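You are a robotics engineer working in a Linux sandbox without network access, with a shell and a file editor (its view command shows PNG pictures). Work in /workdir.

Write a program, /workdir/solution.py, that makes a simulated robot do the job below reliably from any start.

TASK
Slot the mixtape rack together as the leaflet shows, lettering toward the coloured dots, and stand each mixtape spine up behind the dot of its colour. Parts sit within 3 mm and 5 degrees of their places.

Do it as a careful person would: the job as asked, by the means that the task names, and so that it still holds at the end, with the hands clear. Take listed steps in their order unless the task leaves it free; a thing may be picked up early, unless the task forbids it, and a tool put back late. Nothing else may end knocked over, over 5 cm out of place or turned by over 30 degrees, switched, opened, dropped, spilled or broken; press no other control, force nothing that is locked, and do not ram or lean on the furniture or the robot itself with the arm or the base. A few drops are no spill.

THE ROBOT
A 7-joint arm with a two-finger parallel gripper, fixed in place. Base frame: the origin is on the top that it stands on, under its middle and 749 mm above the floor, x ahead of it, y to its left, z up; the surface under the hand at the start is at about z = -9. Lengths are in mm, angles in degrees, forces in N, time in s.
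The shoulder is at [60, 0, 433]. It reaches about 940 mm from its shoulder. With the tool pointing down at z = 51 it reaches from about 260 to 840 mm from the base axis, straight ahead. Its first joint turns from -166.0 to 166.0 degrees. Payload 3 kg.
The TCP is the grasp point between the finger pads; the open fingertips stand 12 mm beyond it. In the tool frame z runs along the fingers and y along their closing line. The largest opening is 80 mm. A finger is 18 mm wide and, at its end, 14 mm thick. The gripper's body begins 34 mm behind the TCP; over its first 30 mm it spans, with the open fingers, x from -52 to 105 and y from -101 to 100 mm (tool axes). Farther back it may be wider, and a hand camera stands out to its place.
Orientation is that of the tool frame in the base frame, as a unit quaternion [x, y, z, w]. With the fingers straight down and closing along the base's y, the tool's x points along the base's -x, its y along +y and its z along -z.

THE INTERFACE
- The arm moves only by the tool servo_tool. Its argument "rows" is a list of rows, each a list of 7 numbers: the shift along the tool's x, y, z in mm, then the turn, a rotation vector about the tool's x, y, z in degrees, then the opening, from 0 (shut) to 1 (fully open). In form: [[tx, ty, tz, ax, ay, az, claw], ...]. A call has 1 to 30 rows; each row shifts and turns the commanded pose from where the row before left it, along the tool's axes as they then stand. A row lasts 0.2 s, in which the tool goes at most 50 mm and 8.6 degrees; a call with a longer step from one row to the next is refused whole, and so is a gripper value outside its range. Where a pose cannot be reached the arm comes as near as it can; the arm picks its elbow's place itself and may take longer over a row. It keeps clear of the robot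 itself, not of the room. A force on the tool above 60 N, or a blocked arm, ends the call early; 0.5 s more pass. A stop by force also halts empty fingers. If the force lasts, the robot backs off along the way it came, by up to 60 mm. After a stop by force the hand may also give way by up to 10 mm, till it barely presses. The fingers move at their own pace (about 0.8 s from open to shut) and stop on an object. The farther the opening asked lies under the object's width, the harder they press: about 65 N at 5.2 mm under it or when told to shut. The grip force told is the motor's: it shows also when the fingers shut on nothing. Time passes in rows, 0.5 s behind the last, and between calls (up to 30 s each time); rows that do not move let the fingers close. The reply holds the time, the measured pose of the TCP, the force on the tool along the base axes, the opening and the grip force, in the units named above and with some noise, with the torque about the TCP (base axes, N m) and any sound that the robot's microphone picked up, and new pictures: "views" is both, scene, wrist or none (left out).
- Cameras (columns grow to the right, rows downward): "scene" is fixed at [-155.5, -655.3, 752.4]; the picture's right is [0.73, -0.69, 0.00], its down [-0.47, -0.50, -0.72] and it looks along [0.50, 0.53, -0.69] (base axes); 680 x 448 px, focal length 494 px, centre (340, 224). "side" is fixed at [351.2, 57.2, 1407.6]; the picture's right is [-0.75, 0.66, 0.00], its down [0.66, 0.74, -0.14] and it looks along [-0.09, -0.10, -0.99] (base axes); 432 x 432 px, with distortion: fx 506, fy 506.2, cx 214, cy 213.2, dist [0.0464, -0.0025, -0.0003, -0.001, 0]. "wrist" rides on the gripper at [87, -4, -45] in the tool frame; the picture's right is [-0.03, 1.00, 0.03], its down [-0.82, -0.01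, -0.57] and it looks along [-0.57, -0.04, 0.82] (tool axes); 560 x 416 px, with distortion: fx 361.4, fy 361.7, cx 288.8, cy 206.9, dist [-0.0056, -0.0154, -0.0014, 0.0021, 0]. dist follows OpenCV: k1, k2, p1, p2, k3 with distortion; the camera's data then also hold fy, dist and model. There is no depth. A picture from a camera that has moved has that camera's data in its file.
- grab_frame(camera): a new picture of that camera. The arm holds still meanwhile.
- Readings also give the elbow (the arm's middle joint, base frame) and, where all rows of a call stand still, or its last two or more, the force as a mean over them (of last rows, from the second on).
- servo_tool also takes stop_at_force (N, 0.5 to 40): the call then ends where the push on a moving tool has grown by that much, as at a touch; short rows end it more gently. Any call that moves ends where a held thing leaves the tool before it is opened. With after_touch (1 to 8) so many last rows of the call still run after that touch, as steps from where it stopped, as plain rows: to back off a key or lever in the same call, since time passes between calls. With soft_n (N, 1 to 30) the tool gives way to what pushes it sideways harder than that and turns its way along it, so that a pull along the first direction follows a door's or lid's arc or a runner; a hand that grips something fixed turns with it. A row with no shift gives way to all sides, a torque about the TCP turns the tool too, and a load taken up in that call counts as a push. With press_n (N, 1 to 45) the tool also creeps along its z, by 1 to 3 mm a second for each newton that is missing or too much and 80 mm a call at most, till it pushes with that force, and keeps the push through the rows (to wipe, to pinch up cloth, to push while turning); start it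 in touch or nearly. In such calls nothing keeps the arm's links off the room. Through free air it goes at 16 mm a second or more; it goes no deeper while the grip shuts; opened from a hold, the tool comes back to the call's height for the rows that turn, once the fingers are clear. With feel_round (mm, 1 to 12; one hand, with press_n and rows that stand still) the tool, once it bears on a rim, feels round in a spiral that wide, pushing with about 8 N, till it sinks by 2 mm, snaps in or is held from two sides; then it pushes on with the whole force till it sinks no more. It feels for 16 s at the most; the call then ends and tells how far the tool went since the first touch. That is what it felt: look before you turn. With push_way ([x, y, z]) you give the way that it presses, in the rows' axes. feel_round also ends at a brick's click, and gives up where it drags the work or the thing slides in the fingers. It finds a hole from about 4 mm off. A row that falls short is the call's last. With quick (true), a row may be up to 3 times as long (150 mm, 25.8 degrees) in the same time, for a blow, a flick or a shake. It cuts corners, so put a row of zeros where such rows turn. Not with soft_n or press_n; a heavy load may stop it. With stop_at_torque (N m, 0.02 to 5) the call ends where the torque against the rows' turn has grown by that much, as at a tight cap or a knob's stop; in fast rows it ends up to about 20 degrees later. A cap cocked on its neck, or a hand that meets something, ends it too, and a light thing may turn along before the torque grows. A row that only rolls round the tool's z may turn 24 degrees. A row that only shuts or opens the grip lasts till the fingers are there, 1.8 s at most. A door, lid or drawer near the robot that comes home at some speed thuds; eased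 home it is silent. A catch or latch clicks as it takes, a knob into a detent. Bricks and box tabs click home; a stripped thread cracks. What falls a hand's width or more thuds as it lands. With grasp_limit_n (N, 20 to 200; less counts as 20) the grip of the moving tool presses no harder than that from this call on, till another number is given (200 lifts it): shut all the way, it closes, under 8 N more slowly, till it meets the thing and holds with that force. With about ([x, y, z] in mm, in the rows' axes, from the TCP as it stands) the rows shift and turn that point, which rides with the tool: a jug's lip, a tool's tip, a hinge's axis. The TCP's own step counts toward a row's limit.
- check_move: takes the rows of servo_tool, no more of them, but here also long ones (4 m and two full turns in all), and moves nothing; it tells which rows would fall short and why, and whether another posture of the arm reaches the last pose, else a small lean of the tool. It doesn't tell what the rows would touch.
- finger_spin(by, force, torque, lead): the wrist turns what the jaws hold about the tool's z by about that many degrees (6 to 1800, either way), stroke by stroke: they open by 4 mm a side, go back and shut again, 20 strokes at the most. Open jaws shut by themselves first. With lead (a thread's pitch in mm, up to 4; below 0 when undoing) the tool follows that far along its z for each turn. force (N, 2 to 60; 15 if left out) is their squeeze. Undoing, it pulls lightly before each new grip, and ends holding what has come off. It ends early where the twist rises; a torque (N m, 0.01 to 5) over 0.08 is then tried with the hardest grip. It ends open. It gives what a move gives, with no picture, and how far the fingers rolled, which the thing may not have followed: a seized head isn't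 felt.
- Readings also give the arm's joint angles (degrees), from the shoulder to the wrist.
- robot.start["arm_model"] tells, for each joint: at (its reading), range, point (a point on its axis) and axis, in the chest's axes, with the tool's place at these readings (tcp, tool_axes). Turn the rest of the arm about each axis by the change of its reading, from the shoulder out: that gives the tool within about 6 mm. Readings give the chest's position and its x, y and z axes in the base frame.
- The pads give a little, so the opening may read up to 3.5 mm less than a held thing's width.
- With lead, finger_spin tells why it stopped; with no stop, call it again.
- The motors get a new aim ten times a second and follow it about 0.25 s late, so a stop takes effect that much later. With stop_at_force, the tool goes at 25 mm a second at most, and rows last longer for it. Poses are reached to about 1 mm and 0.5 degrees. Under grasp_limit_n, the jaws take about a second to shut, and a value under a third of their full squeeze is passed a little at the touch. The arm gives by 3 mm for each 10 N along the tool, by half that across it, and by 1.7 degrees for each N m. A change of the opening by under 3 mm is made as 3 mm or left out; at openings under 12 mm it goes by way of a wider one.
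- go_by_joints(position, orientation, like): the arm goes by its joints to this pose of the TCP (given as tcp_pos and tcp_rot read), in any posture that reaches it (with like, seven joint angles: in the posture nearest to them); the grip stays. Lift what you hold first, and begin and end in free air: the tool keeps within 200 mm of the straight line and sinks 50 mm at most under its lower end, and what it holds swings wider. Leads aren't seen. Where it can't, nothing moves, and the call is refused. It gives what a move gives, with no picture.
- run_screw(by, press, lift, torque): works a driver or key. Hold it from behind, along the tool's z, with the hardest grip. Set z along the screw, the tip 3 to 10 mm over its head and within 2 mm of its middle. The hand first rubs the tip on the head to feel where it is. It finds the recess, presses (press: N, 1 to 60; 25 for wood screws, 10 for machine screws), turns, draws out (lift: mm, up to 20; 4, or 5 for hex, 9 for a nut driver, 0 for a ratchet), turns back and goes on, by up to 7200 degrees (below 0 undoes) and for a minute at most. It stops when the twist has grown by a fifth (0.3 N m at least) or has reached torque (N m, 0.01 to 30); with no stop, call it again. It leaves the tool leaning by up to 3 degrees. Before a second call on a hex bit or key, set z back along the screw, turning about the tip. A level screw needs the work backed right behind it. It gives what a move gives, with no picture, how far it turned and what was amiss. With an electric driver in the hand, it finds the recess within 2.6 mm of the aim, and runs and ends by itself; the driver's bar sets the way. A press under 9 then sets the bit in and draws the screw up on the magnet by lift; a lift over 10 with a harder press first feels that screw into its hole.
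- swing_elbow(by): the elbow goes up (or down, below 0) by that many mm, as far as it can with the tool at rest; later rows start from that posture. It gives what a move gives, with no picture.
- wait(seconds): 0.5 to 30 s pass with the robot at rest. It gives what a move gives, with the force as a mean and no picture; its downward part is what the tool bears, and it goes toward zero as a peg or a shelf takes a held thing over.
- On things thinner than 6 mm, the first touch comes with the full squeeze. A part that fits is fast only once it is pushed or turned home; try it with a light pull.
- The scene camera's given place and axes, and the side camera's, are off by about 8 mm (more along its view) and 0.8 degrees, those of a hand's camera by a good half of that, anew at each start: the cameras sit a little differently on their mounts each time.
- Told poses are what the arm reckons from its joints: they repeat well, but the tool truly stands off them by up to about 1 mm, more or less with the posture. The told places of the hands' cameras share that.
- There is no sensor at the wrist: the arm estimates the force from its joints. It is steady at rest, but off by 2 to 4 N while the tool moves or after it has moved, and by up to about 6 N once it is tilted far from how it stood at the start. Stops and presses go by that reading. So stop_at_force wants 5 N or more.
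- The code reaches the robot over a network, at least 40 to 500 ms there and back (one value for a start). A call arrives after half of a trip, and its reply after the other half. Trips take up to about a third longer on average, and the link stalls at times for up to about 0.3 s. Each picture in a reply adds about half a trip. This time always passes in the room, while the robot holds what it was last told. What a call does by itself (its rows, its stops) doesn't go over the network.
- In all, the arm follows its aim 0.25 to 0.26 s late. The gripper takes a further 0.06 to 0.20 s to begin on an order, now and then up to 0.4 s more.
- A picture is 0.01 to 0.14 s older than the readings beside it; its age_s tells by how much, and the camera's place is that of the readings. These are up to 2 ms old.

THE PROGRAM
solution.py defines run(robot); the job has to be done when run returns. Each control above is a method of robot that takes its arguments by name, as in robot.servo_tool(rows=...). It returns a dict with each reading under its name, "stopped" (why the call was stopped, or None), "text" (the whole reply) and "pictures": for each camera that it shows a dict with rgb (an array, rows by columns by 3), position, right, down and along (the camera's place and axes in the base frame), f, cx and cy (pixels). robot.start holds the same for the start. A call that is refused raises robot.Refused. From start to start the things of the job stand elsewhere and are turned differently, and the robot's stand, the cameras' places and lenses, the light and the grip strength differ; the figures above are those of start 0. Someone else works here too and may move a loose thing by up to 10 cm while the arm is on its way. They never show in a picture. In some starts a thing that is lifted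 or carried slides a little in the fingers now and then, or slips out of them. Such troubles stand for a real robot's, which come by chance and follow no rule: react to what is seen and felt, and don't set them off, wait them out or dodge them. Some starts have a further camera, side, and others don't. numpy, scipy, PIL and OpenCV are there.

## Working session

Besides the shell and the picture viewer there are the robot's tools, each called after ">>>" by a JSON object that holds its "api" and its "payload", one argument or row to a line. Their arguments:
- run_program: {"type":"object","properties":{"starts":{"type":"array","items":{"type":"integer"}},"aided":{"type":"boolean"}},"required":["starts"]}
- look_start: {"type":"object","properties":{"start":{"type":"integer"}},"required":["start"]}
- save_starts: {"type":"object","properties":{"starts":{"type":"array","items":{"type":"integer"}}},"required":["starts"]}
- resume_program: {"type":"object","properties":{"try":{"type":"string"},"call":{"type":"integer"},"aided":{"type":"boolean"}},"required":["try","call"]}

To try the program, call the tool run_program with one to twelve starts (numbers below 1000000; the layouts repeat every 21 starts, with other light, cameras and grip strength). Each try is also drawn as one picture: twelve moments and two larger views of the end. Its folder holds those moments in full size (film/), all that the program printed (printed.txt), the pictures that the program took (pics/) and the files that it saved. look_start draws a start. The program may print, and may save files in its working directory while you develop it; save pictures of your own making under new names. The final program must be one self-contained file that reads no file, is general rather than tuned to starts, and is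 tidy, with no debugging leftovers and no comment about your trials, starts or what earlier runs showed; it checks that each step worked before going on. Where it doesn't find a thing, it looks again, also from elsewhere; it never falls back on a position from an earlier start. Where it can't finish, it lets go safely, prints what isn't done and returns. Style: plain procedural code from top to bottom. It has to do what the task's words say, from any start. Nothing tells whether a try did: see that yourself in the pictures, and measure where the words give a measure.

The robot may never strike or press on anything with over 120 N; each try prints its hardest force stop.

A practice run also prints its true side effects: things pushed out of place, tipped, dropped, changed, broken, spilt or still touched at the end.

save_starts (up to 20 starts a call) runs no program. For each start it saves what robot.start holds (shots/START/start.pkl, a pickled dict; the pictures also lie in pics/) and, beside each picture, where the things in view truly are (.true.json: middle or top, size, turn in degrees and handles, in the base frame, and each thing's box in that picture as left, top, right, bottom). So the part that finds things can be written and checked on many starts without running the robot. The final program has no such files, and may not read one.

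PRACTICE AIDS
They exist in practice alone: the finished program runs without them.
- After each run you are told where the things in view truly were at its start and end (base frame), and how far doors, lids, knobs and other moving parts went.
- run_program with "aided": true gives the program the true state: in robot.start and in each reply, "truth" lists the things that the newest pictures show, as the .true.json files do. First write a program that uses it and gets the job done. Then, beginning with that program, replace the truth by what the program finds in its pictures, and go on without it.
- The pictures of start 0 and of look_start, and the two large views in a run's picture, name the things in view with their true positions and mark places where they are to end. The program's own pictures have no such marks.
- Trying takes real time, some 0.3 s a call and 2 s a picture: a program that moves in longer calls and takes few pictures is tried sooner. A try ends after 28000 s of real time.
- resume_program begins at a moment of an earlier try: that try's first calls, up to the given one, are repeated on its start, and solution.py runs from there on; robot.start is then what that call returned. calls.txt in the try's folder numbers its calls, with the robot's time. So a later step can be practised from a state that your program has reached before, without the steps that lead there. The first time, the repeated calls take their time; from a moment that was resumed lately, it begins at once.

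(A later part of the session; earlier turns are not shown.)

>>> {"api": "run_program", "payload": {
  "starts": [21,4,7,9],
  "aided": true
}}

```text
start 21: the program ran to its end; ended at 470 s after 192 calls; force stops 0; side effects: none; picture: runs/019_start21/film.png
truly, at the start (base frame, mm): rack divider middle [371.0, 243.0, 29.0], turned 169.0 degrees; rack divider middle [363.0, 199.0, 29.0], turned 169.0 degrees; rack divider middle [355.0, 155.0, 29.0], turned 169.0 degrees; rack divider middle [346.0, 111.0, 29.0], turned 169.0 degrees; front rail middle [179.0, -73.0, 17.0], turned 83.0 degrees; rack sign middle [428.0, -128.0, 47.0], turned 79.0 degrees; red mixtape middle [309.0, -476.0, 33.0], turned 169.0 degrees; orange mixtape middle [180.0, -398.0, 33.0], turned 169.0 degrees; yellow mixtape middle [322.0, -406.0, 33.0], turned 169.0 degrees; green mixtape middle [187.0, -362.0, 33.0], turned 169.0 degrees; teal mixtape middle [335.0, -336.0, 33.0], turned 169.0 degrees; blue mixtape middle [174.0, -433.0, 33.0], turned 169.0 degrees; purple mixtape middle [315.0, -441.0, 33.0], turned 169.0 degrees; pink mixtape middle [328.0, -371.0, 33.0], turned 169.0 degrees; white mixtape middle [193.0, -327.0, 33.0], turned 168.0 degrees; mixtape rack leaflet middle [621.0, 20.0, 128.0], turned -98.0 degrees
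truly, at the end (base frame, mm): rack divider middle [276.0, -257.0, 33.0], turned 170.0 degrees; rack divider middle [296.0, -154.0, 34.0], turned 170.0 degrees; rack divider middle [316.0, -51.0, 34.0], turned 169.0 degrees; rack divider middle [335.0, 52.0, 34.0], turned 170.0 degrees; front rail middle [250.0, -92.0, 45.0], turned 79.0 degrees; rack sign middle [362.0, -113.0, 75.0], turned -101.0 degrees; red mixtape middle [307.0, -473.0, 33.0], turned 169.0 degrees; orange mixtape middle [179.0, -394.0, 33.0], turned 169.0 degrees; yellow mixtape middle [320.0, -403.0, 33.0], turned 169.0 degrees; green mixtape middle [186.0, -359.0, 33.0], turned 169.0 degrees; teal mixtape middle [334.0, -333.0, 33.0], turned 169.0 degrees; blue mixtape middle [173.0, -429.0, 33.0], turned 169.0 degrees; purple mixtape middle [314.0, -438.0, 33.0], turned 169.0 degrees; pink mixtape middle [327.0, -368.0, 33.0], turned 169.0 degrees; white mixtape middle [193.0, -324.0, 33.0], turned 168.0 degrees; duster middle [144.0, -644.0, 6.0], its own corners [[91.0, -613.0, 3.0], [82.0, -695.0, -9.0], [235.0, -594.0, -9.0], [197.0, -514.0, -7.0]], 32% lying open
tape (0, 147.17000000000002) it is not where it was
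tape (0, 147.17000000000002) it is not where it was
tape (0, 147.17000000000002) it is not where it was

start 4: the program ran to its end; ended at 622 s after 282 calls; force stops 0; side effects: none; picture: runs/019_start4/film.png
truly, at the start (base frame, mm): rack divider middle [238.0, -577.0, 31.0], turned -7.0 degrees; rack divider middle [244.0, -529.0, 31.0], turned -7.0 degrees; rack divider middle [250.0, -482.0, 31.0], turned -7.0 degrees; rack divider middle [256.0, -435.0, 31.0], turned -7.0 degrees; front rail middle [414.0, -220.0, 18.0], turned -106.0 degrees; rack sign middle [154.0, -188.0, 50.0], turned -97.0 degrees; red mixtape middle [257.0, 188.0, 35.0], turned -7.0 degrees; orange mixtape middle [398.0, 114.0, 35.0], turned -7.0 degrees; yellow mixtape middle [247.0, 113.0, 35.0], turned -7.0 degrees; green mixtape middle [393.0, 76.0, 35.0], turned -7.0 degrees; teal mixtape middle [238.0, 38.0, 35.0], turned 173.0 degrees; blue mixtape middle [402.0, 151.0, 35.0], turned -7.0 degrees; purple mixtape middle [252.0, 151.0, 35.0], turned -7.0 degrees; pink mixtape middle [252.0, 75.0, 35.0], turned -7.0 degrees; white mixtape middle [389.0, 39.0, 35.0], turned -7.0 degrees; tape rack base middle [284.0, -204.0, 17.0], turned 83.0 degrees
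truly, at the end (base frame, mm): rack divider middle [303.0, -37.0, 37.0], turned -7.0 degrees; rack divider middle [289.0, -147.0, 36.0], turned -7.0 degrees; rack divider middle [276.0, -258.0, 36.0], turned -7.0 degrees; rack divider middle [262.0, -368.0, 36.0], turned -7.0 degrees; front rail middle [343.0, -210.0, 49.0], turned -97.0 degrees; rack sign middle [222.0, -195.0, 81.0], turned 83.0 degrees; red mixtape middle [265.0, -347.0, 56.0], turned -7.0 degrees; orange mixtape middle [396.0, 114.0, 35.0], turned -7.0 degrees; yellow mixtape middle [247.0, 113.0, 35.0], turned -7.0 degrees; green mixtape middle [393.0, 76.0, 35.0], turned -7.0 degrees; teal mixtape middle [238.0, 38.0, 35.0], turned 173.0 degrees; blue mixtape middle [402.0, 151.0, 35.0], turned -7.0 degrees; purple mixtape middle [252.0, 151.0, 35.0], turned -7.0 degrees; pink mixtape middle [252.0, 75.0, 35.0], turned -7.0 degrees; white mixtape middle [389.0, 39.0, 35.0], turned -7.0 degrees; duster middle [412.0, 344.0, 6.0], its own corners [[467.0, 317.0, 3.0], [471.0, 399.0, -9.0], [324.0, 289.0, -9.0], [367.0, 211.0, -7.0]], 32% lying open
tape (0, 112.17) the rack is not where it was
tape (0, 112.17) the rack is not where it was
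tape (0, 112.17) the rack is not where it was

start 7: the program ran to its end; ended at 684 s after 250 calls; force stops 1, the hardest at 60 N; side effects: wj swift foot tipped; wj swift collar tipped; wj swift knob tipped; picture: runs/019_start7/film.png
truly, at the start (base frame, mm): rack divider middle [345.0, 132.0, 36.0], turned 171.0 degrees; rack divider middle [346.0, 85.0, 36.0], turned 172.0 degrees; rack divider middle [331.0, 42.0, 36.0], turned 171.0 degrees; rack divider middle [324.0, -4.0, 36.0], turned 171.0 degrees; front rail middle [166.0, -204.0, 24.0], turned 81.0 degrees; rack sign middle [414.0, -243.0, 55.0], turned 81.0 degrees; red mixtape middle [304.0, -599.0, 40.0], turned 171.0 degrees; orange mixtape middle [171.0, -524.0, 40.0], turned 172.0 degrees; yellow mixtape middle [315.0, -528.0, 40.0], turned 171.0 degrees; green mixtape middle [177.0, -488.0, 40.0], turned 171.0 degrees; teal mixtape middle [326.0, -456.0, 40.0], turned 171.0 degrees; blue mixtape middle [165.0, -559.0, 40.0], turned 171.0 degrees; purple mixtape middle [309.0, -563.0, 40.0], turned 171.0 degrees; pink mixtape middle [320.0, -492.0, 40.0], turned -10.0 degrees; white mixtape middle [182.0, -452.0, 40.0], turned 171.0 degrees; tape rack base middle [290.0, -223.0, 23.0], turned -99.0 degrees
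truly, at the end (base frame, mm): rack divider middle [264.0, -381.0, 41.0], turned 171.0 degrees; rack divider middle [281.0, -276.0, 41.0], turned 171.0 degrees; rack divider middle [298.0, -171.0, 41.0], turned 171.0 degrees; rack divider middle [314.0, -66.0, 41.0], turned 171.0 degrees; front rail middle [232.0, -214.0, 53.0], turned 81.0 degrees; rack sign middle [346.0, -233.0, 83.0], turned -99.0 degrees; red mixtape middle [307.0, -600.0, 40.0], turned 170.0 degrees; orange mixtape middle [171.0, -524.0, 40.0], turned 172.0 degrees; yellow mixtape middle [315.0, -528.0, 40.0], turned 171.0 degrees; green mixtape middle [177.0, -488.0, 40.0], turned 171.0 degrees; teal mixtape middle [326.0, -456.0, 40.0], turned 171.0 degrees; blue mixtape middle [165.0, -559.0, 40.0], turned 171.0 degrees; purple mixtape middle [309.0, -563.0, 40.0], turned 171.0 degrees; pink mixtape middle [320.0, -492.0, 40.0], turned -10.0 degrees; white mixtape middle [182.0, -452.0, 40.0], turned 171.0 degrees; duster middle [144.0, -767.0, 13.0], its own corners [[90.0, -738.0, 10.0], [83.0, -819.0, -2.0], [234.0, -714.0, -2.0], [193.0, -635.0, 0.0]], 32% lying open
divider (0, -168.25) it is not where it was
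tape (0, 147.17000000000002) the rack is not where it was
tape (0, 147.17000000000002) the rack is not where it was
tape (0, 147.17000000000002) the rack is not where it was

start 9: the program ran to its end; ended at 587 s after 239 calls; force stops 0; side effects: none; picture: runs/019_start9/film.png
truly, at the start (base frame, mm): rack divider middle [274.0, 185.0, 35.0], turned -168.0 degrees; rack divider middle [284.0, 139.0, 35.0], turned -168.0 degrees; rack divider middle [294.0, 92.0, 35.0], turned -168.0 degrees; rack divider middle [304.0, 45.0, 35.0], turned -168.0 degrees; front rail middle [225.0, -211.0, 22.0], turned 102.0 degrees; rack sign middle [482.0, -156.0, 54.0], turned 102.0 degrees; red mixtape middle [508.0, -546.0, 39.0], turned -168.0 degrees; orange mixtape middle [350.0, -522.0, 39.0], turned -168.0 degrees; yellow mixtape middle [492.0, -472.0, 39.0], turned -168.0 degrees; green mixtape middle [333.0, -487.0, 39.0], turned -168.0 degrees; teal mixtape middle [476.0, -398.0, 39.0], turned -168.0 degrees; blue mixtape middle [358.0, -559.0, 39.0], turned -168.0 degrees; purple mixtape middle [500.0, -509.0, 39.0], turned -168.0 degrees; pink mixtape middle [484.0, -435.0, 39.0], turned -168.0 degrees; white mixtape middle [334.0, -448.0, 39.0], turned -168.0 degrees; tape rack base middle [353.0, -183.0, 21.0], turned -78.0 degrees
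truly, at the end (base frame, mm): rack divider middle [388.0, -346.0, 40.0], turned -168.0 degrees; rack divider middle [365.0, -237.0, 40.0], turned 12.0 degrees; rack divider middle [342.0, -128.0, 40.0], turned -168.0 degrees; rack divider middle [318.0, -19.0, 40.0], turned -168.0 degrees; front rail middle [294.0, -195.0, 53.0], turned 102.0 degrees; rack sign middle [413.0, -170.0, 85.0], turned -78.0 degrees; red mixtape middle [321.0, -40.0, 61.0], turned -168.0 degrees; orange mixtape middle [333.0, -73.0, 61.0], turned -168.0 degrees; yellow mixtape middle [492.0, -472.0, 39.0], turned -168.0 degrees; green mixtape middle [333.0, -487.0, 39.0], turned -168.0 degrees; teal mixtape middle [476.0, -398.0, 39.0], turned -168.0 degrees; blue mixtape middle [358.0, -559.0, 39.0], turned -168.0 degrees; purple mixtape middle [500.0, -509.0, 39.0], turned -168.0 degrees; pink mixtape middle [484.0, -435.0, 39.0], turned -168.0 degrees; white mixtape middle [334.0, -448.0, 39.0], turned -168.0 degrees; tape rack base middle [353.0, -183.0, 21.0], turned -78.0 degrees
tape (0, 112.17) it doesn't sit right
tape (0, 112.17) it isn't seen in its place
tape (0, 112.17) it doesn't sit right
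```

```bash
cd /workdir; ls src tmp runs | head -100; wc -l src/*; cat build.sh; cat tmp/devtail.py
```

```text
runs:
003_start4
004_start1
005_start10
005_start11
006_start21
007_start0
008_start13
009_start13
009_start2
009_start37
010_start37
011_start0
011_start1
012_start0
013_start0
014_start0
015_start0
016_start1
016_start21
016_start4
016_start7
016_start8
016_start9
017_start1
018_start1
019_start21
019_start4
019_start7
019_start9

src:
a_head.py
b_shapes.py
c_fit.py
d_find.py
e_arm.py
f_move.py
g_survey.py
h_grasp.py
i_work.py

tmp:
a.png
b.png
ba.py
c.png
cam.py
dev.py
devtail.py
f1
f2
feas.py
lf.py
lib0.py
m.png
mont.py
ov.py
shapefit.py
summ.py
t1.py
t2.py
t3.py
t4.py
z_collect.py
   59 src/a_head.py
   72 src/b_shapes.py
  232 src/c_fit.py
  130 src/d_find.py
  111 src/e_arm.py
  188 src/f_move.py
  212 src/g_survey.py
   76 src/h_grasp.py
  290 src/i_work.py
 1370 total
#!/bin/bash
cd /workdir
if [ "$1" = final ]; then cat src/[a-z]_*.py | grep -v '#dev$' > solution.py; else cat src/[a-z]_*.py tmp/devtail.py > solution.py; fi
python3 -c "import ast;ast.parse(open('solution.py').read())"; python3 -m pyflakes solution.py 2>/dev/null; wc -l solution.py


DEV = {'truth':[]}
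KIND={'rack divider':'divider','front rail':'rail','rack sign':'sign','tape rack base':'base'}
def log(*a):
    np.set_printoptions(suppress=True,precision=1,linewidth=170,formatter={'float_kind':lambda x:'%.1f'%x})
    with open("log.txt","a") as f: print(*[("STOP" if isinstance(x,str) and "as much as was asked" in x else round(float(x),3) if isinstance(x,(float,np.floating)) else x) for x in a],file=f)
def dump(world,views):
    import pickle
    V=[{k:(x.astype(np.float16) if k=='image' else x) for k,x in v.items() if k not in('edges','lines')} for v in views]
    pickle.dump(dict(views=V,ordered=True,world={k:x for k,x in world.items() if k!='reply'},truth=DEV['robot'].start.get('truth')),open('survey.pkl','wb'))
def snap(robot,world):
    import pickle
    r=robot.grab_frame(camera="wrist");DEV['truth']=r.get('truth') or []
    v=wrist_view(world, r["pictures"]["wrist"], world["reply"]["gripper_width"]);DEV['n']=DEV.get('n',0)+1
    log(' snap',DEV['n'],'t',world['reply']['time_s'])
    with open('snaps.pkl','ab') as f: pickle.dump(({k:x for k,x in world.items() if k!='reply'}|{'truth':DEV['truth']},v['width']),f)
    return v
def _kind(t): return KIND.get(t['name'],'tape' if t['name'].endswith('mixtape') else None)
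def true_error(world,part):
    P=world['tool']@bounds(world,part)[0]
    e=[(moved(inverse(P),[t['centre']])[0],t['tilt'],np.ptp(t['foot_top_z'])-size_of(world,part['kind'])[2]) for t in DEV['truth'] if _kind(t)==part['kind']]
    if e: log('  true',*min(e,key=lambda x:np.linalg.norm(x[0])))
def true_changes(world):
    for t in DEV['truth']:
        if _kind(t) and min([np.linalg.norm(bounds(world,x)[0][:3,3]-t['centre']) for x in world['things'] if x['kind']==_kind(t)]+[999])>4: log('UNKNOWN',t['name'],t['centre'],t['yaw'],t['tilt'],t['foot_top_z'])
_note=note
def note(world,reply,aim):
    _note(world,reply,aim)
    x={k:v for k,v in reply.items() if k not in DEV['robot'].start and 'allow' not in k and 'mean' not in k and 'as much as' not in str(v)}
    if x: log('  !!',reply['time_s'],str(x)[:150],reply['tcp_pos'])
```

```bash
cd /workdir; cat src/a_head.py src/b_shapes.py src/c_fit.py
```

```text
"""Slots the mixtape rack together and stands each mixtape behind the dot of its colour.

Lengths are in mm and angles in degrees. A pose is a 4 x 4 matrix. A part's own frame has its origin in
the middle of its lower edge, x along it, y through its thickness and z up. The base has its dots at -x.
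"""
import itertools

import cv2
import numpy as np
from scipy.optimize import linear_sum_assignment
from scipy.sparse.csgraph import dijkstra
from scipy.spatial import cKDTree
from scipy.spatial.transform import Rotation


# ---------------------------------------------------------------- poses

def shift(x=0.0, y=0.0, z=0.0):
    pose = np.eye(4)
    pose[:3, 3] = x, y, z
    return pose


def turn(x=0.0, y=0.0, z=0.0):
    pose = np.eye(4)
    pose[:3, :3] = Rotation.from_rotvec([x, y, z], degrees=True).as_matrix()
    return pose


def pose_of(six):
    return shift(*six[:3]) @ turn(*six[3:])


def six_of(pose):
    return np.r_[pose[:3, 3], Rotation.from_matrix(pose[:3, :3]).as_rotvec(degrees=True)]


def inverse(pose):
    return np.linalg.inv(pose)


def moved(pose, points):
    return np.asarray(points, float) @ np.swapaxes(pose[..., :3, :3], -1, -2) + pose[..., None, :3, 3]


def apart(a, b):
    """Distance and angle between two poses."""
    six = six_of(inverse(a) @ b)
    return np.linalg.norm(six[:3]), np.linalg.norm(six[3:])


def heading(pose):
    return np.degrees(np.arctan2(pose[1, 0], pose[0, 0]))


def unit(vectors):
    return vectors / np.maximum(np.linalg.norm(vectors, axis=-1, keepdims=True), 1e-9)


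# ---------------------------------------------------------------- the kit's shapes, up to a scale that is measured

SLOTS = (168.25, 56.1, -56.1, -168.25)
BAYS = tuple(middle + step for middle in (112.17, 0, -112.17) for step in (35, 0, -35))
BASE_TOP, RIB_TOP, DOT_X, NOTCH_X = 21, 33, -71, 61.1
SEAT_Z = {"divider": 5, "sign": 29.7, "rail": 29.7, "tape": BASE_TOP}
UPRIGHT = turn(x=90)
ACROSS = turn(z=90) @ turn(x=90)


def prism(frame, half, *loops):
    """Outlines in a frame's xy plane, drawn out by `half` to both sides."""
    loops = [np.array(loop, float) for loop in loops]
    return {"frame": frame, "half": half, "from": np.concatenate(loops),
            "to": np.concatenate([np.roll(loop, -1, 0) for loop in loops])}


def rectangle(x0, x1, y0, y1):
    return [(x0, y0), (x1, y0), (x1, y1), (x0, y1)]


def mirrored(half_outline):
    return half_outline + [(-x, y) for x, y in reversed(half_outline)]


def notch(middle, half, mouth, floor, bevel=2.5):
    """A notch with a bevelled mouth, as a piece of an outline that runs towards +x."""
    lip = mouth + np.sign(floor - mouth) * bevel
    return [(middle - half - bevel, mouth), (middle - half, lip), (middle - half, floor),
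            (middle + half, floor), (middle + half, lip), (middle + half + bevel, mouth)]


def shape(prisms):
    """Prisms, their bounds, and points spread over their edges."""
    starts, ends = [], []
    for part in prisms:
        a, b = ([moved(part["frame"], np.c_[corners, np.full(len(corners), side * part["half"])]) for side in (-1, 1)]
                for corners in (part["from"], part["to"]))
        starts += [a[0], a[1], a[0]]
        ends += [b[0], b[1], a[1]]
    starts, spans = np.concatenate(starts), np.concatenate(ends) - np.concatenate(starts)
    lengths = np.linalg.norm(spans, axis=1)
    counts = np.where(lengths < 3, 0, np.maximum(3, lengths // 3)).astype(int)
    edge = np.repeat(np.arange(len(counts)), counts)
    along = np.concatenate([np.arange(1, n + 1) / (n + 1) for n in counts])
    return {"prisms": prisms, "points": starts[edge] + spans[edge] * along[:, None], "tangents": unit(spans)[edge],
            "edge": edge, "weights": counts[edge] ** -0.5, "half": np.ptp(starts, axis=0) / 2}


def base_shape():
    plate = prism(shift(z=BASE_TOP / 2), BASE_TOP / 2, rectangle(-79.9, 79.9, -185, 185),
                  *[rectangle(-35.45, 35.45, y - 4.3, y + 4.3) for y in SLOTS])
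    ribs = [((a + b) / 2, 8.25, 6) for a, b in zip(BAYS, BAYS[1:]) if a - b < 36]
    ribs += [(y + side * 8.8, 3, 0.7) for y in SLOTS for side in (-1, 1) if abs(y + side) < SLOTS[0]]
    return shape([plate] + [prism(shift(y=y) @ ACROSS, 40.1, mirrored([(foot, BASE_TOP), (top, RIB_TOP)]))
                            for y, foot, top in ribs])


def divider_shape():
    outline = [(33.5, 0), (35, 1.5), (35, 16), (78, 16), (78, 61)] + notch(NOTCH_X, 3.45, 61, 42.8)[::-1]
    return shape([prism(UPRIGHT, 4, mirrored(outline))])


def board_shape(height):
    notches = notch(SLOTS[1], 4.6, 0, 18.2) + notch(SLOTS[0], 4.6, 0, 18.2)
    return shape([prism(UPRIGHT, 3, mirrored(notches + [(185, 0), (185, height - 4), (181, height)]))])


SHAPES = {"base": base_shape(), "divider": divider_shape(), "sign": board_shape(100), "rail": board_shape(36),
          "tape": shape([prism(UPRIGHT, 8.45, rectangle(-54.45, 54.45, 0, 70))])}


# ---------------------------------------------------------------- pictures

def told_camera(picture):
    pose = shift(*picture["position"])
    pose[:3, :3] = Rotation.from_matrix(np.array([picture["right"], picture["down"], picture["along"]]).T).as_matrix()
    return pose


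def told_tool(reply):
    pose = shift(*reply["tcp_pos"])
    pose[:3, :3] = Rotation.from_quat(reply["tcp_rot"]).as_matrix()
    return pose


def view_of(picture):
    image = np.asarray(picture["rgb"], np.float32)
    smooth = cv2.GaussianBlur(image, (0, 0), 0.6)
    return {"image": smooth, "camera": told_camera(picture), "dist": picture.get("dist", [0] * 5),
            "focal": np.array([picture["f"], picture.get("fy", picture["f"])]),
            "centre": np.array([picture["cx"], picture["cy"]]) - 0.5,
            "grain": np.median(np.linalg.norm(np.diff(smooth, axis=1), axis=2))}


def wrist_view(world, picture, width):
    view = view_of(picture)
    view.update(tool=view["camera"] @ inverse(world["told_mount"]), slack=np.eye(4), width=width)
    view["camera"] = view["tool"] @ world["mount"]
    return view


def pixels(view, points):
    """Pixels of points that are given in the camera's frame."""
    depth = np.maximum(points[..., 2], 1e-3)
    x, y = points[..., 0] / depth, points[..., 1] / depth
    k1, k2, p1, p2, k3 = view["dist"]
    a, b = np.clip(x, -1.2, 1.2), np.clip(y, -0.9, 0.9)
    r = a * a + b * b
    gain = 1 + r * (k1 + r * (k2 + r * k3))
    bent = np.stack([x * gain + 2 * p1 * a * b + p2 * (r + 2 * a * a),
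                     y * gain + 2 * p2 * a * b + p1 * (r + 2 * b * b)], -1)
    return np.clip(bent * view["focal"] + view["centre"], -9999, 9999)


def project(view, points):
    return pixels(view, moved(inverse(view["camera"]), points))


def in_picture(view, spots, border=2):
    rows, columns = view["image"].shape[:2]
    return np.all((spots >= border) & (spots <= np.array([columns, rows]) - 1 - border), -1)


def colours_at(view, spots):
    """Colours at a two-dimensional array of pixels."""
    return cv2.remap(view["image"], spots.astype(np.float32), None, cv2.INTER_LINEAR, borderMode=cv2.BORDER_REPLICATE)


def rays(view, spots):
    flat = (np.asarray(spots, float).reshape(-1, 1, 2) - view["centre"]) / view["focal"]
    flat = cv2.undistortPoints(flat, np.eye(3), np.array(view["dist"], float)).reshape(-1, 2)
    return unit(np.c_[flat, np.ones(len(flat))] @ view["camera"][:3, :3].T)


def on_level(view, spots, z):
    """Where the rays through these pixels meet the level z."""
    eye, ways = view["camera"][:3, 3], rays(view, spots)
    return eye + ways * ((z - eye[2]) / np.minimum(ways[:, 2:], -1e-3))


# ---------------------------------------------------------------- fitting shapes to the edges in pictures

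# How far a pose may be off, along and about its own axes.
ARM_SLACK = np.array([0.5, 0.5, 0.5, 0.08, 0.08, 0.08])
MOUNT_SPREAD = np.array([4, 4, 6, 0.7, 0.7, 0.7])


def placed(world, thing, view):
    """What takes a thing's shape to its place and size at the time of a picture."""
    pose = view["tool"] @ view["slack"] @ thing["pose"] if thing.get("held") else thing["pose"]
    return pose @ np.diag([world["scale"]] * 3 + [1])


def blocked(part, pose, eye, points):
    """Which points a prism hides from the eye."""
    back = inverse(pose @ part["frame"])
    eye, points = moved(back, [eye]), moved(back, points)
    ways = points - 0.5 * unit(points - eye) - eye + 1e-7
    low, high = np.r_[part["from"].min(0), -part["half"]], np.r_[part["from"].max(0), part["half"]]
    enter = np.maximum(np.minimum((low - eye) / ways, (high - eye) / ways).max(1), 0)
    leave = np.minimum(np.maximum((low - eye) / ways, (high - eye) / ways).min(1), 1)
    hidden = leave > enter + 2e-5
    if hidden.any():
        start = (eye + ways * (enter[:, None] + 1e-5))[hidden, None, :2]
        way = (ways * (leave - enter)[:, None])[hidden, None, :2]
        a, b = part["from"] - start, part["to"] - start
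        side_a, side_b = (way[..., 0] * c[..., 1] - way[..., 1] * c[..., 0] for c in (a, b))
        crossing = (side_a > 0) != (side_b > 0)
        where = (a[..., 0] * b[..., 1] - a[..., 1] * b[..., 0]) / np.where(crossing, side_b - side_a, 1)
        crossing &= where > 0
        hidden[hidden] = (crossing.sum(1) % 2 == 1) | (crossing & (where < 1)).any(1)
    return hidden


def visible(world, view, points, things):
    """Which points lie in the picture, hidden neither by these things nor by the robot."""
    screens = [(part, placed(world, thing, view)) for thing in things for part in SHAPES[thing["kind"]]["prisms"]]
    screens += [(prism(pose, half[2] + 3, rectangle(-half[0] - 3, half[0] + 3, -half[1] - 3, half[1] + 3)), np.eye(4))
                for pose, half in STAND]
    if "tool" in view:
        finger = np.array([(0.3, 14), (16, 14), (17, -4), (31, -24), (31, -40), (0.3, -40)]) + [view["width"] / 2, 0]
        screens += [(prism(ACROSS, 12, finger * [side, 1]), view["tool"] @ view["slack"]) for side in (-1, 1)]
    seen = in_picture(view, project(view, points), 4)
    for part, pose in screens:
        if seen.any():
            seen[seen] = ~blocked(part, pose, view["camera"][:3, 3], points[seen])
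    return seen


def edge_hits(world, view, thing, things, reach):
    """For the points on a thing's edges that should be seen, the edge in the picture within `reach` pixels."""
    form, pose = SHAPES[thing["kind"]], placed(world, thing, view)
    index = np.flatnonzero(visible(world, view, moved(pose, form["points"]), things))
    spots = project(view, moved(pose, form["points"][index]))
    steps = project(view, moved(pose, form["points"][index] + form["tangents"][index])) - spots
    long_enough = np.linalg.norm(steps, axis=1) > 0.35
    index, spots, steps = index[long_enough], spots[long_enough], steps[long_enough]
    if len(index) < 6:
        return None
    tangents = unit(steps)
    normals = tangents[:, ::-1] * [1, -1]

    # The search stops half way to the next edge of the same thing.
    near = cKDTree(spots).query(spots, min(24, len(index)))[1]
    gaps = spots[near] - spots[:, None]
    beside = np.einsum("nkc,nc->nk", gaps, normals)
    rival = ((form["edge"][index][near] != form["edge"][index][:, None])
             & (abs(np.einsum("nkc,nc->nk", tangents[near], tangents)) > 0.9)
             & (abs(np.einsum("nkc,nc->nk", gaps, tangents)) < 1.8 * np.linalg.norm(steps, axis=1)[:, None]))
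    upper = np.where(rival & (beside >= 0), beside, 99).min(1)
    lower = np.where(rival & (beside < 0), beside, -99).max(1)

    offsets = np.arange(-reach - 1, reach + 1.1, 0.5)
    line = spots[:, None] + offsets[:, None] * normals[:, None]
    profile = sum(colours_at(view, line + step * tangents[:, None]) for step in (-1.5, 0, 1.5)) / 3
    slope = np.linalg.norm(profile[:, 2:] - profile[:, :-2], axis=2)
    before, here, after, offsets = slope[:, :-2], slope[:, 1:-1], slope[:, 2:], offsets[2:-2]
    floor = 0.8 + 1.1 * view["grain"]
    peak = (here >= before) & (here > after) & (here > floor)
    own = (offsets <= upper[:, None] / 2 + 0.3) & (offsets >= lower[:, None] / 2 - 0.3)
    merit = (peak & own) * np.sqrt(here) * np.exp(-(offsets / reach) ** 2)
    rows, best = np.arange(len(index)), merit.argmax(1)
    found = merit[rows, best] > 0
    a, b, c = before[rows, best], here[rows, best], after[rows, best]
    miss = offsets[best] + 0.25 * (c - a) / np.maximum(2 * b - a - c, 1e-6)
    crowding = np.clip((np.minimum(upper, -lower) - 1.5) / 3, 0.15, 1)
    weights = form["weights"][index] * crowding * b * b / (b * b + 9 * floor * floor)
    return {"view": view, "thing": thing, "index": index[found], "normals": normals[found], "weights": weights[found],
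            "spots": (spots + miss[:, None] * normals)[found], "expected": index,
            "confirmed": (peak & (abs(offsets) <= 1.1)).any(1)}


def misses_and_slopes(world, hit):
    """How far the shape lies off the edges found, and how that changes with mount, scale, arm slack and pose."""
    view, thing = hit["view"], hit["thing"]
    held = thing.get("held", False)
    own = SHAPES[thing["kind"]]["points"][hit["index"]] * world["scale"]
    to_tool = thing["pose"] if held else inverse(view["tool"] @ view["slack"]) @ thing["pose"]
    in_tool = moved(to_tool, own)
    in_camera = moved(inverse(world["mount"]), in_tool)
    misses = ((pixels(view, in_camera) - hit["spots"]) * hit["normals"]).sum(1)
    pull = hit["normals"] * view["focal"] / in_camera[:, 2:]
    by_camera = np.c_[pull, -(pull * in_camera[:, :2]).sum(1) / in_camera[:, 2]]
    by_tool = by_camera @ world["mount"][:3, :3].T
    by_own = by_tool @ to_tool[:3, :3]
    mount, slack, pose = (np.c_[g, np.radians(np.cross(p, g))]
                          for p, g in ((in_camera, -by_camera), (in_tool, -by_tool), (own - thing["pivot"][:3, 3], by_own)))
    slopes = np.c_[mount, (own * by_own).sum(1) / world["scale"], slack * (not held), pose]
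    return misses, slopes, np.hypot(0.35, 0.1 * np.linalg.norm(pull, axis=1))


def adjust(world, views, things, hits, reach, calibrate):
    """Moves the things, within their "spread" about their "prior", till their edges lie on those found."""
    first_thing = 7 + 6 * len(views)
    slack = ARM_SLACK if len(views) > 1 else ARM_SLACK * 1e-3
    spread = np.concatenate([np.r_[MOUNT_SPREAD, 0.05] * (1 if calibrate else 1e-5)]
                            + [slack] * len(views) + [thing["spread"] for thing in things])
    for _ in range(3):
        strain = np.concatenate([np.r_[six_of(inverse(world["told_mount"]) @ world["mount"]), 0] * calibrate]
                                + [six_of(view["slack"]) for view in views]
                                + [six_of(inverse(thing["prior"]) @ thing["pose"] @ thing["pivot"]) for thing in things])
        matrix, vector = np.diag(spread ** -2.0), strain / spread ** 2
        for v, t, hit in hits:
            misses, slopes, noise = misses_and_slopes(world, hit)
            weights = hit["weights"] / noise ** 2 / (1 + (misses / np.maximum(1.5 * noise, reach / 3)) ** 2)
            columns = np.r_[0:7, 7 + 6 * v:13 + 6 * v, first_thing + 6 * t:first_thing + 6 * t + 6]
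            matrix[np.ix_(columns, columns)] += slopes.T @ (slopes * weights[:, None])
            vector[columns] += slopes.T @ (misses * weights)
        step = -np.linalg.solve(matrix, vector)
        if calibrate:
            world["mount"] = world["mount"] @ pose_of(step[:6])
            world["scale"] += step[6]
        for view, six in zip(views, step[7:first_thing].reshape(-1, 6)):
            view["slack"] = view["slack"] @ pose_of(six)
            view["camera"] = view["tool"] @ view["slack"] @ world["mount"]
        for thing, six in zip(things, step[first_thing:].reshape(-1, 6)):
            thing["pose"] = thing["pose"] @ thing["pivot"] @ pose_of(six) @ inverse(thing["pivot"])


def all_hits(world, views, things, others, reach):
    hits = [(v, t, edge_hits(world, view, thing, things + others, reach))
            for v, view in enumerate(views) for t, thing in enumerate(things)]
    return [entry for entry in hits if entry[2]]


def fit(world, views, things, others=(), reaches=(10, 6, 4, 2.5, 2), calibrate=False):
    """Fits things to pictures. Each gets a "match": the share of its edges that the pictures confirm."""
    for reach in reaches:
        hits = all_hits(world, views, things, list(others), reach)
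        adjust(world, views, things, hits, reach, calibrate)
    for t, thing in enumerate(things):
        weights = [(SHAPES[thing["kind"]]["weights"][hit["expected"]], hit["confirmed"]) for _, k, hit in hits if k == t]
        thing["shown"] = sum(w.sum() for w, _ in weights)
        thing["match"] = sum(w[good].sum() for w, good in weights) / max(thing["shown"], 5)
    return hits


def guess(kind, pose, spread, held=False):
    """A thing to be fitted. A held one has its pose in the tool's frame, and turns about the point that is gripped."""
    pivot = shift(*inverse(pose)[:3, 3] * held)
    return {"kind": kind, "pose": pose, "held": held, "pivot": pivot, "prior": pose @ pivot, "spread": np.array(spread, float)}
```

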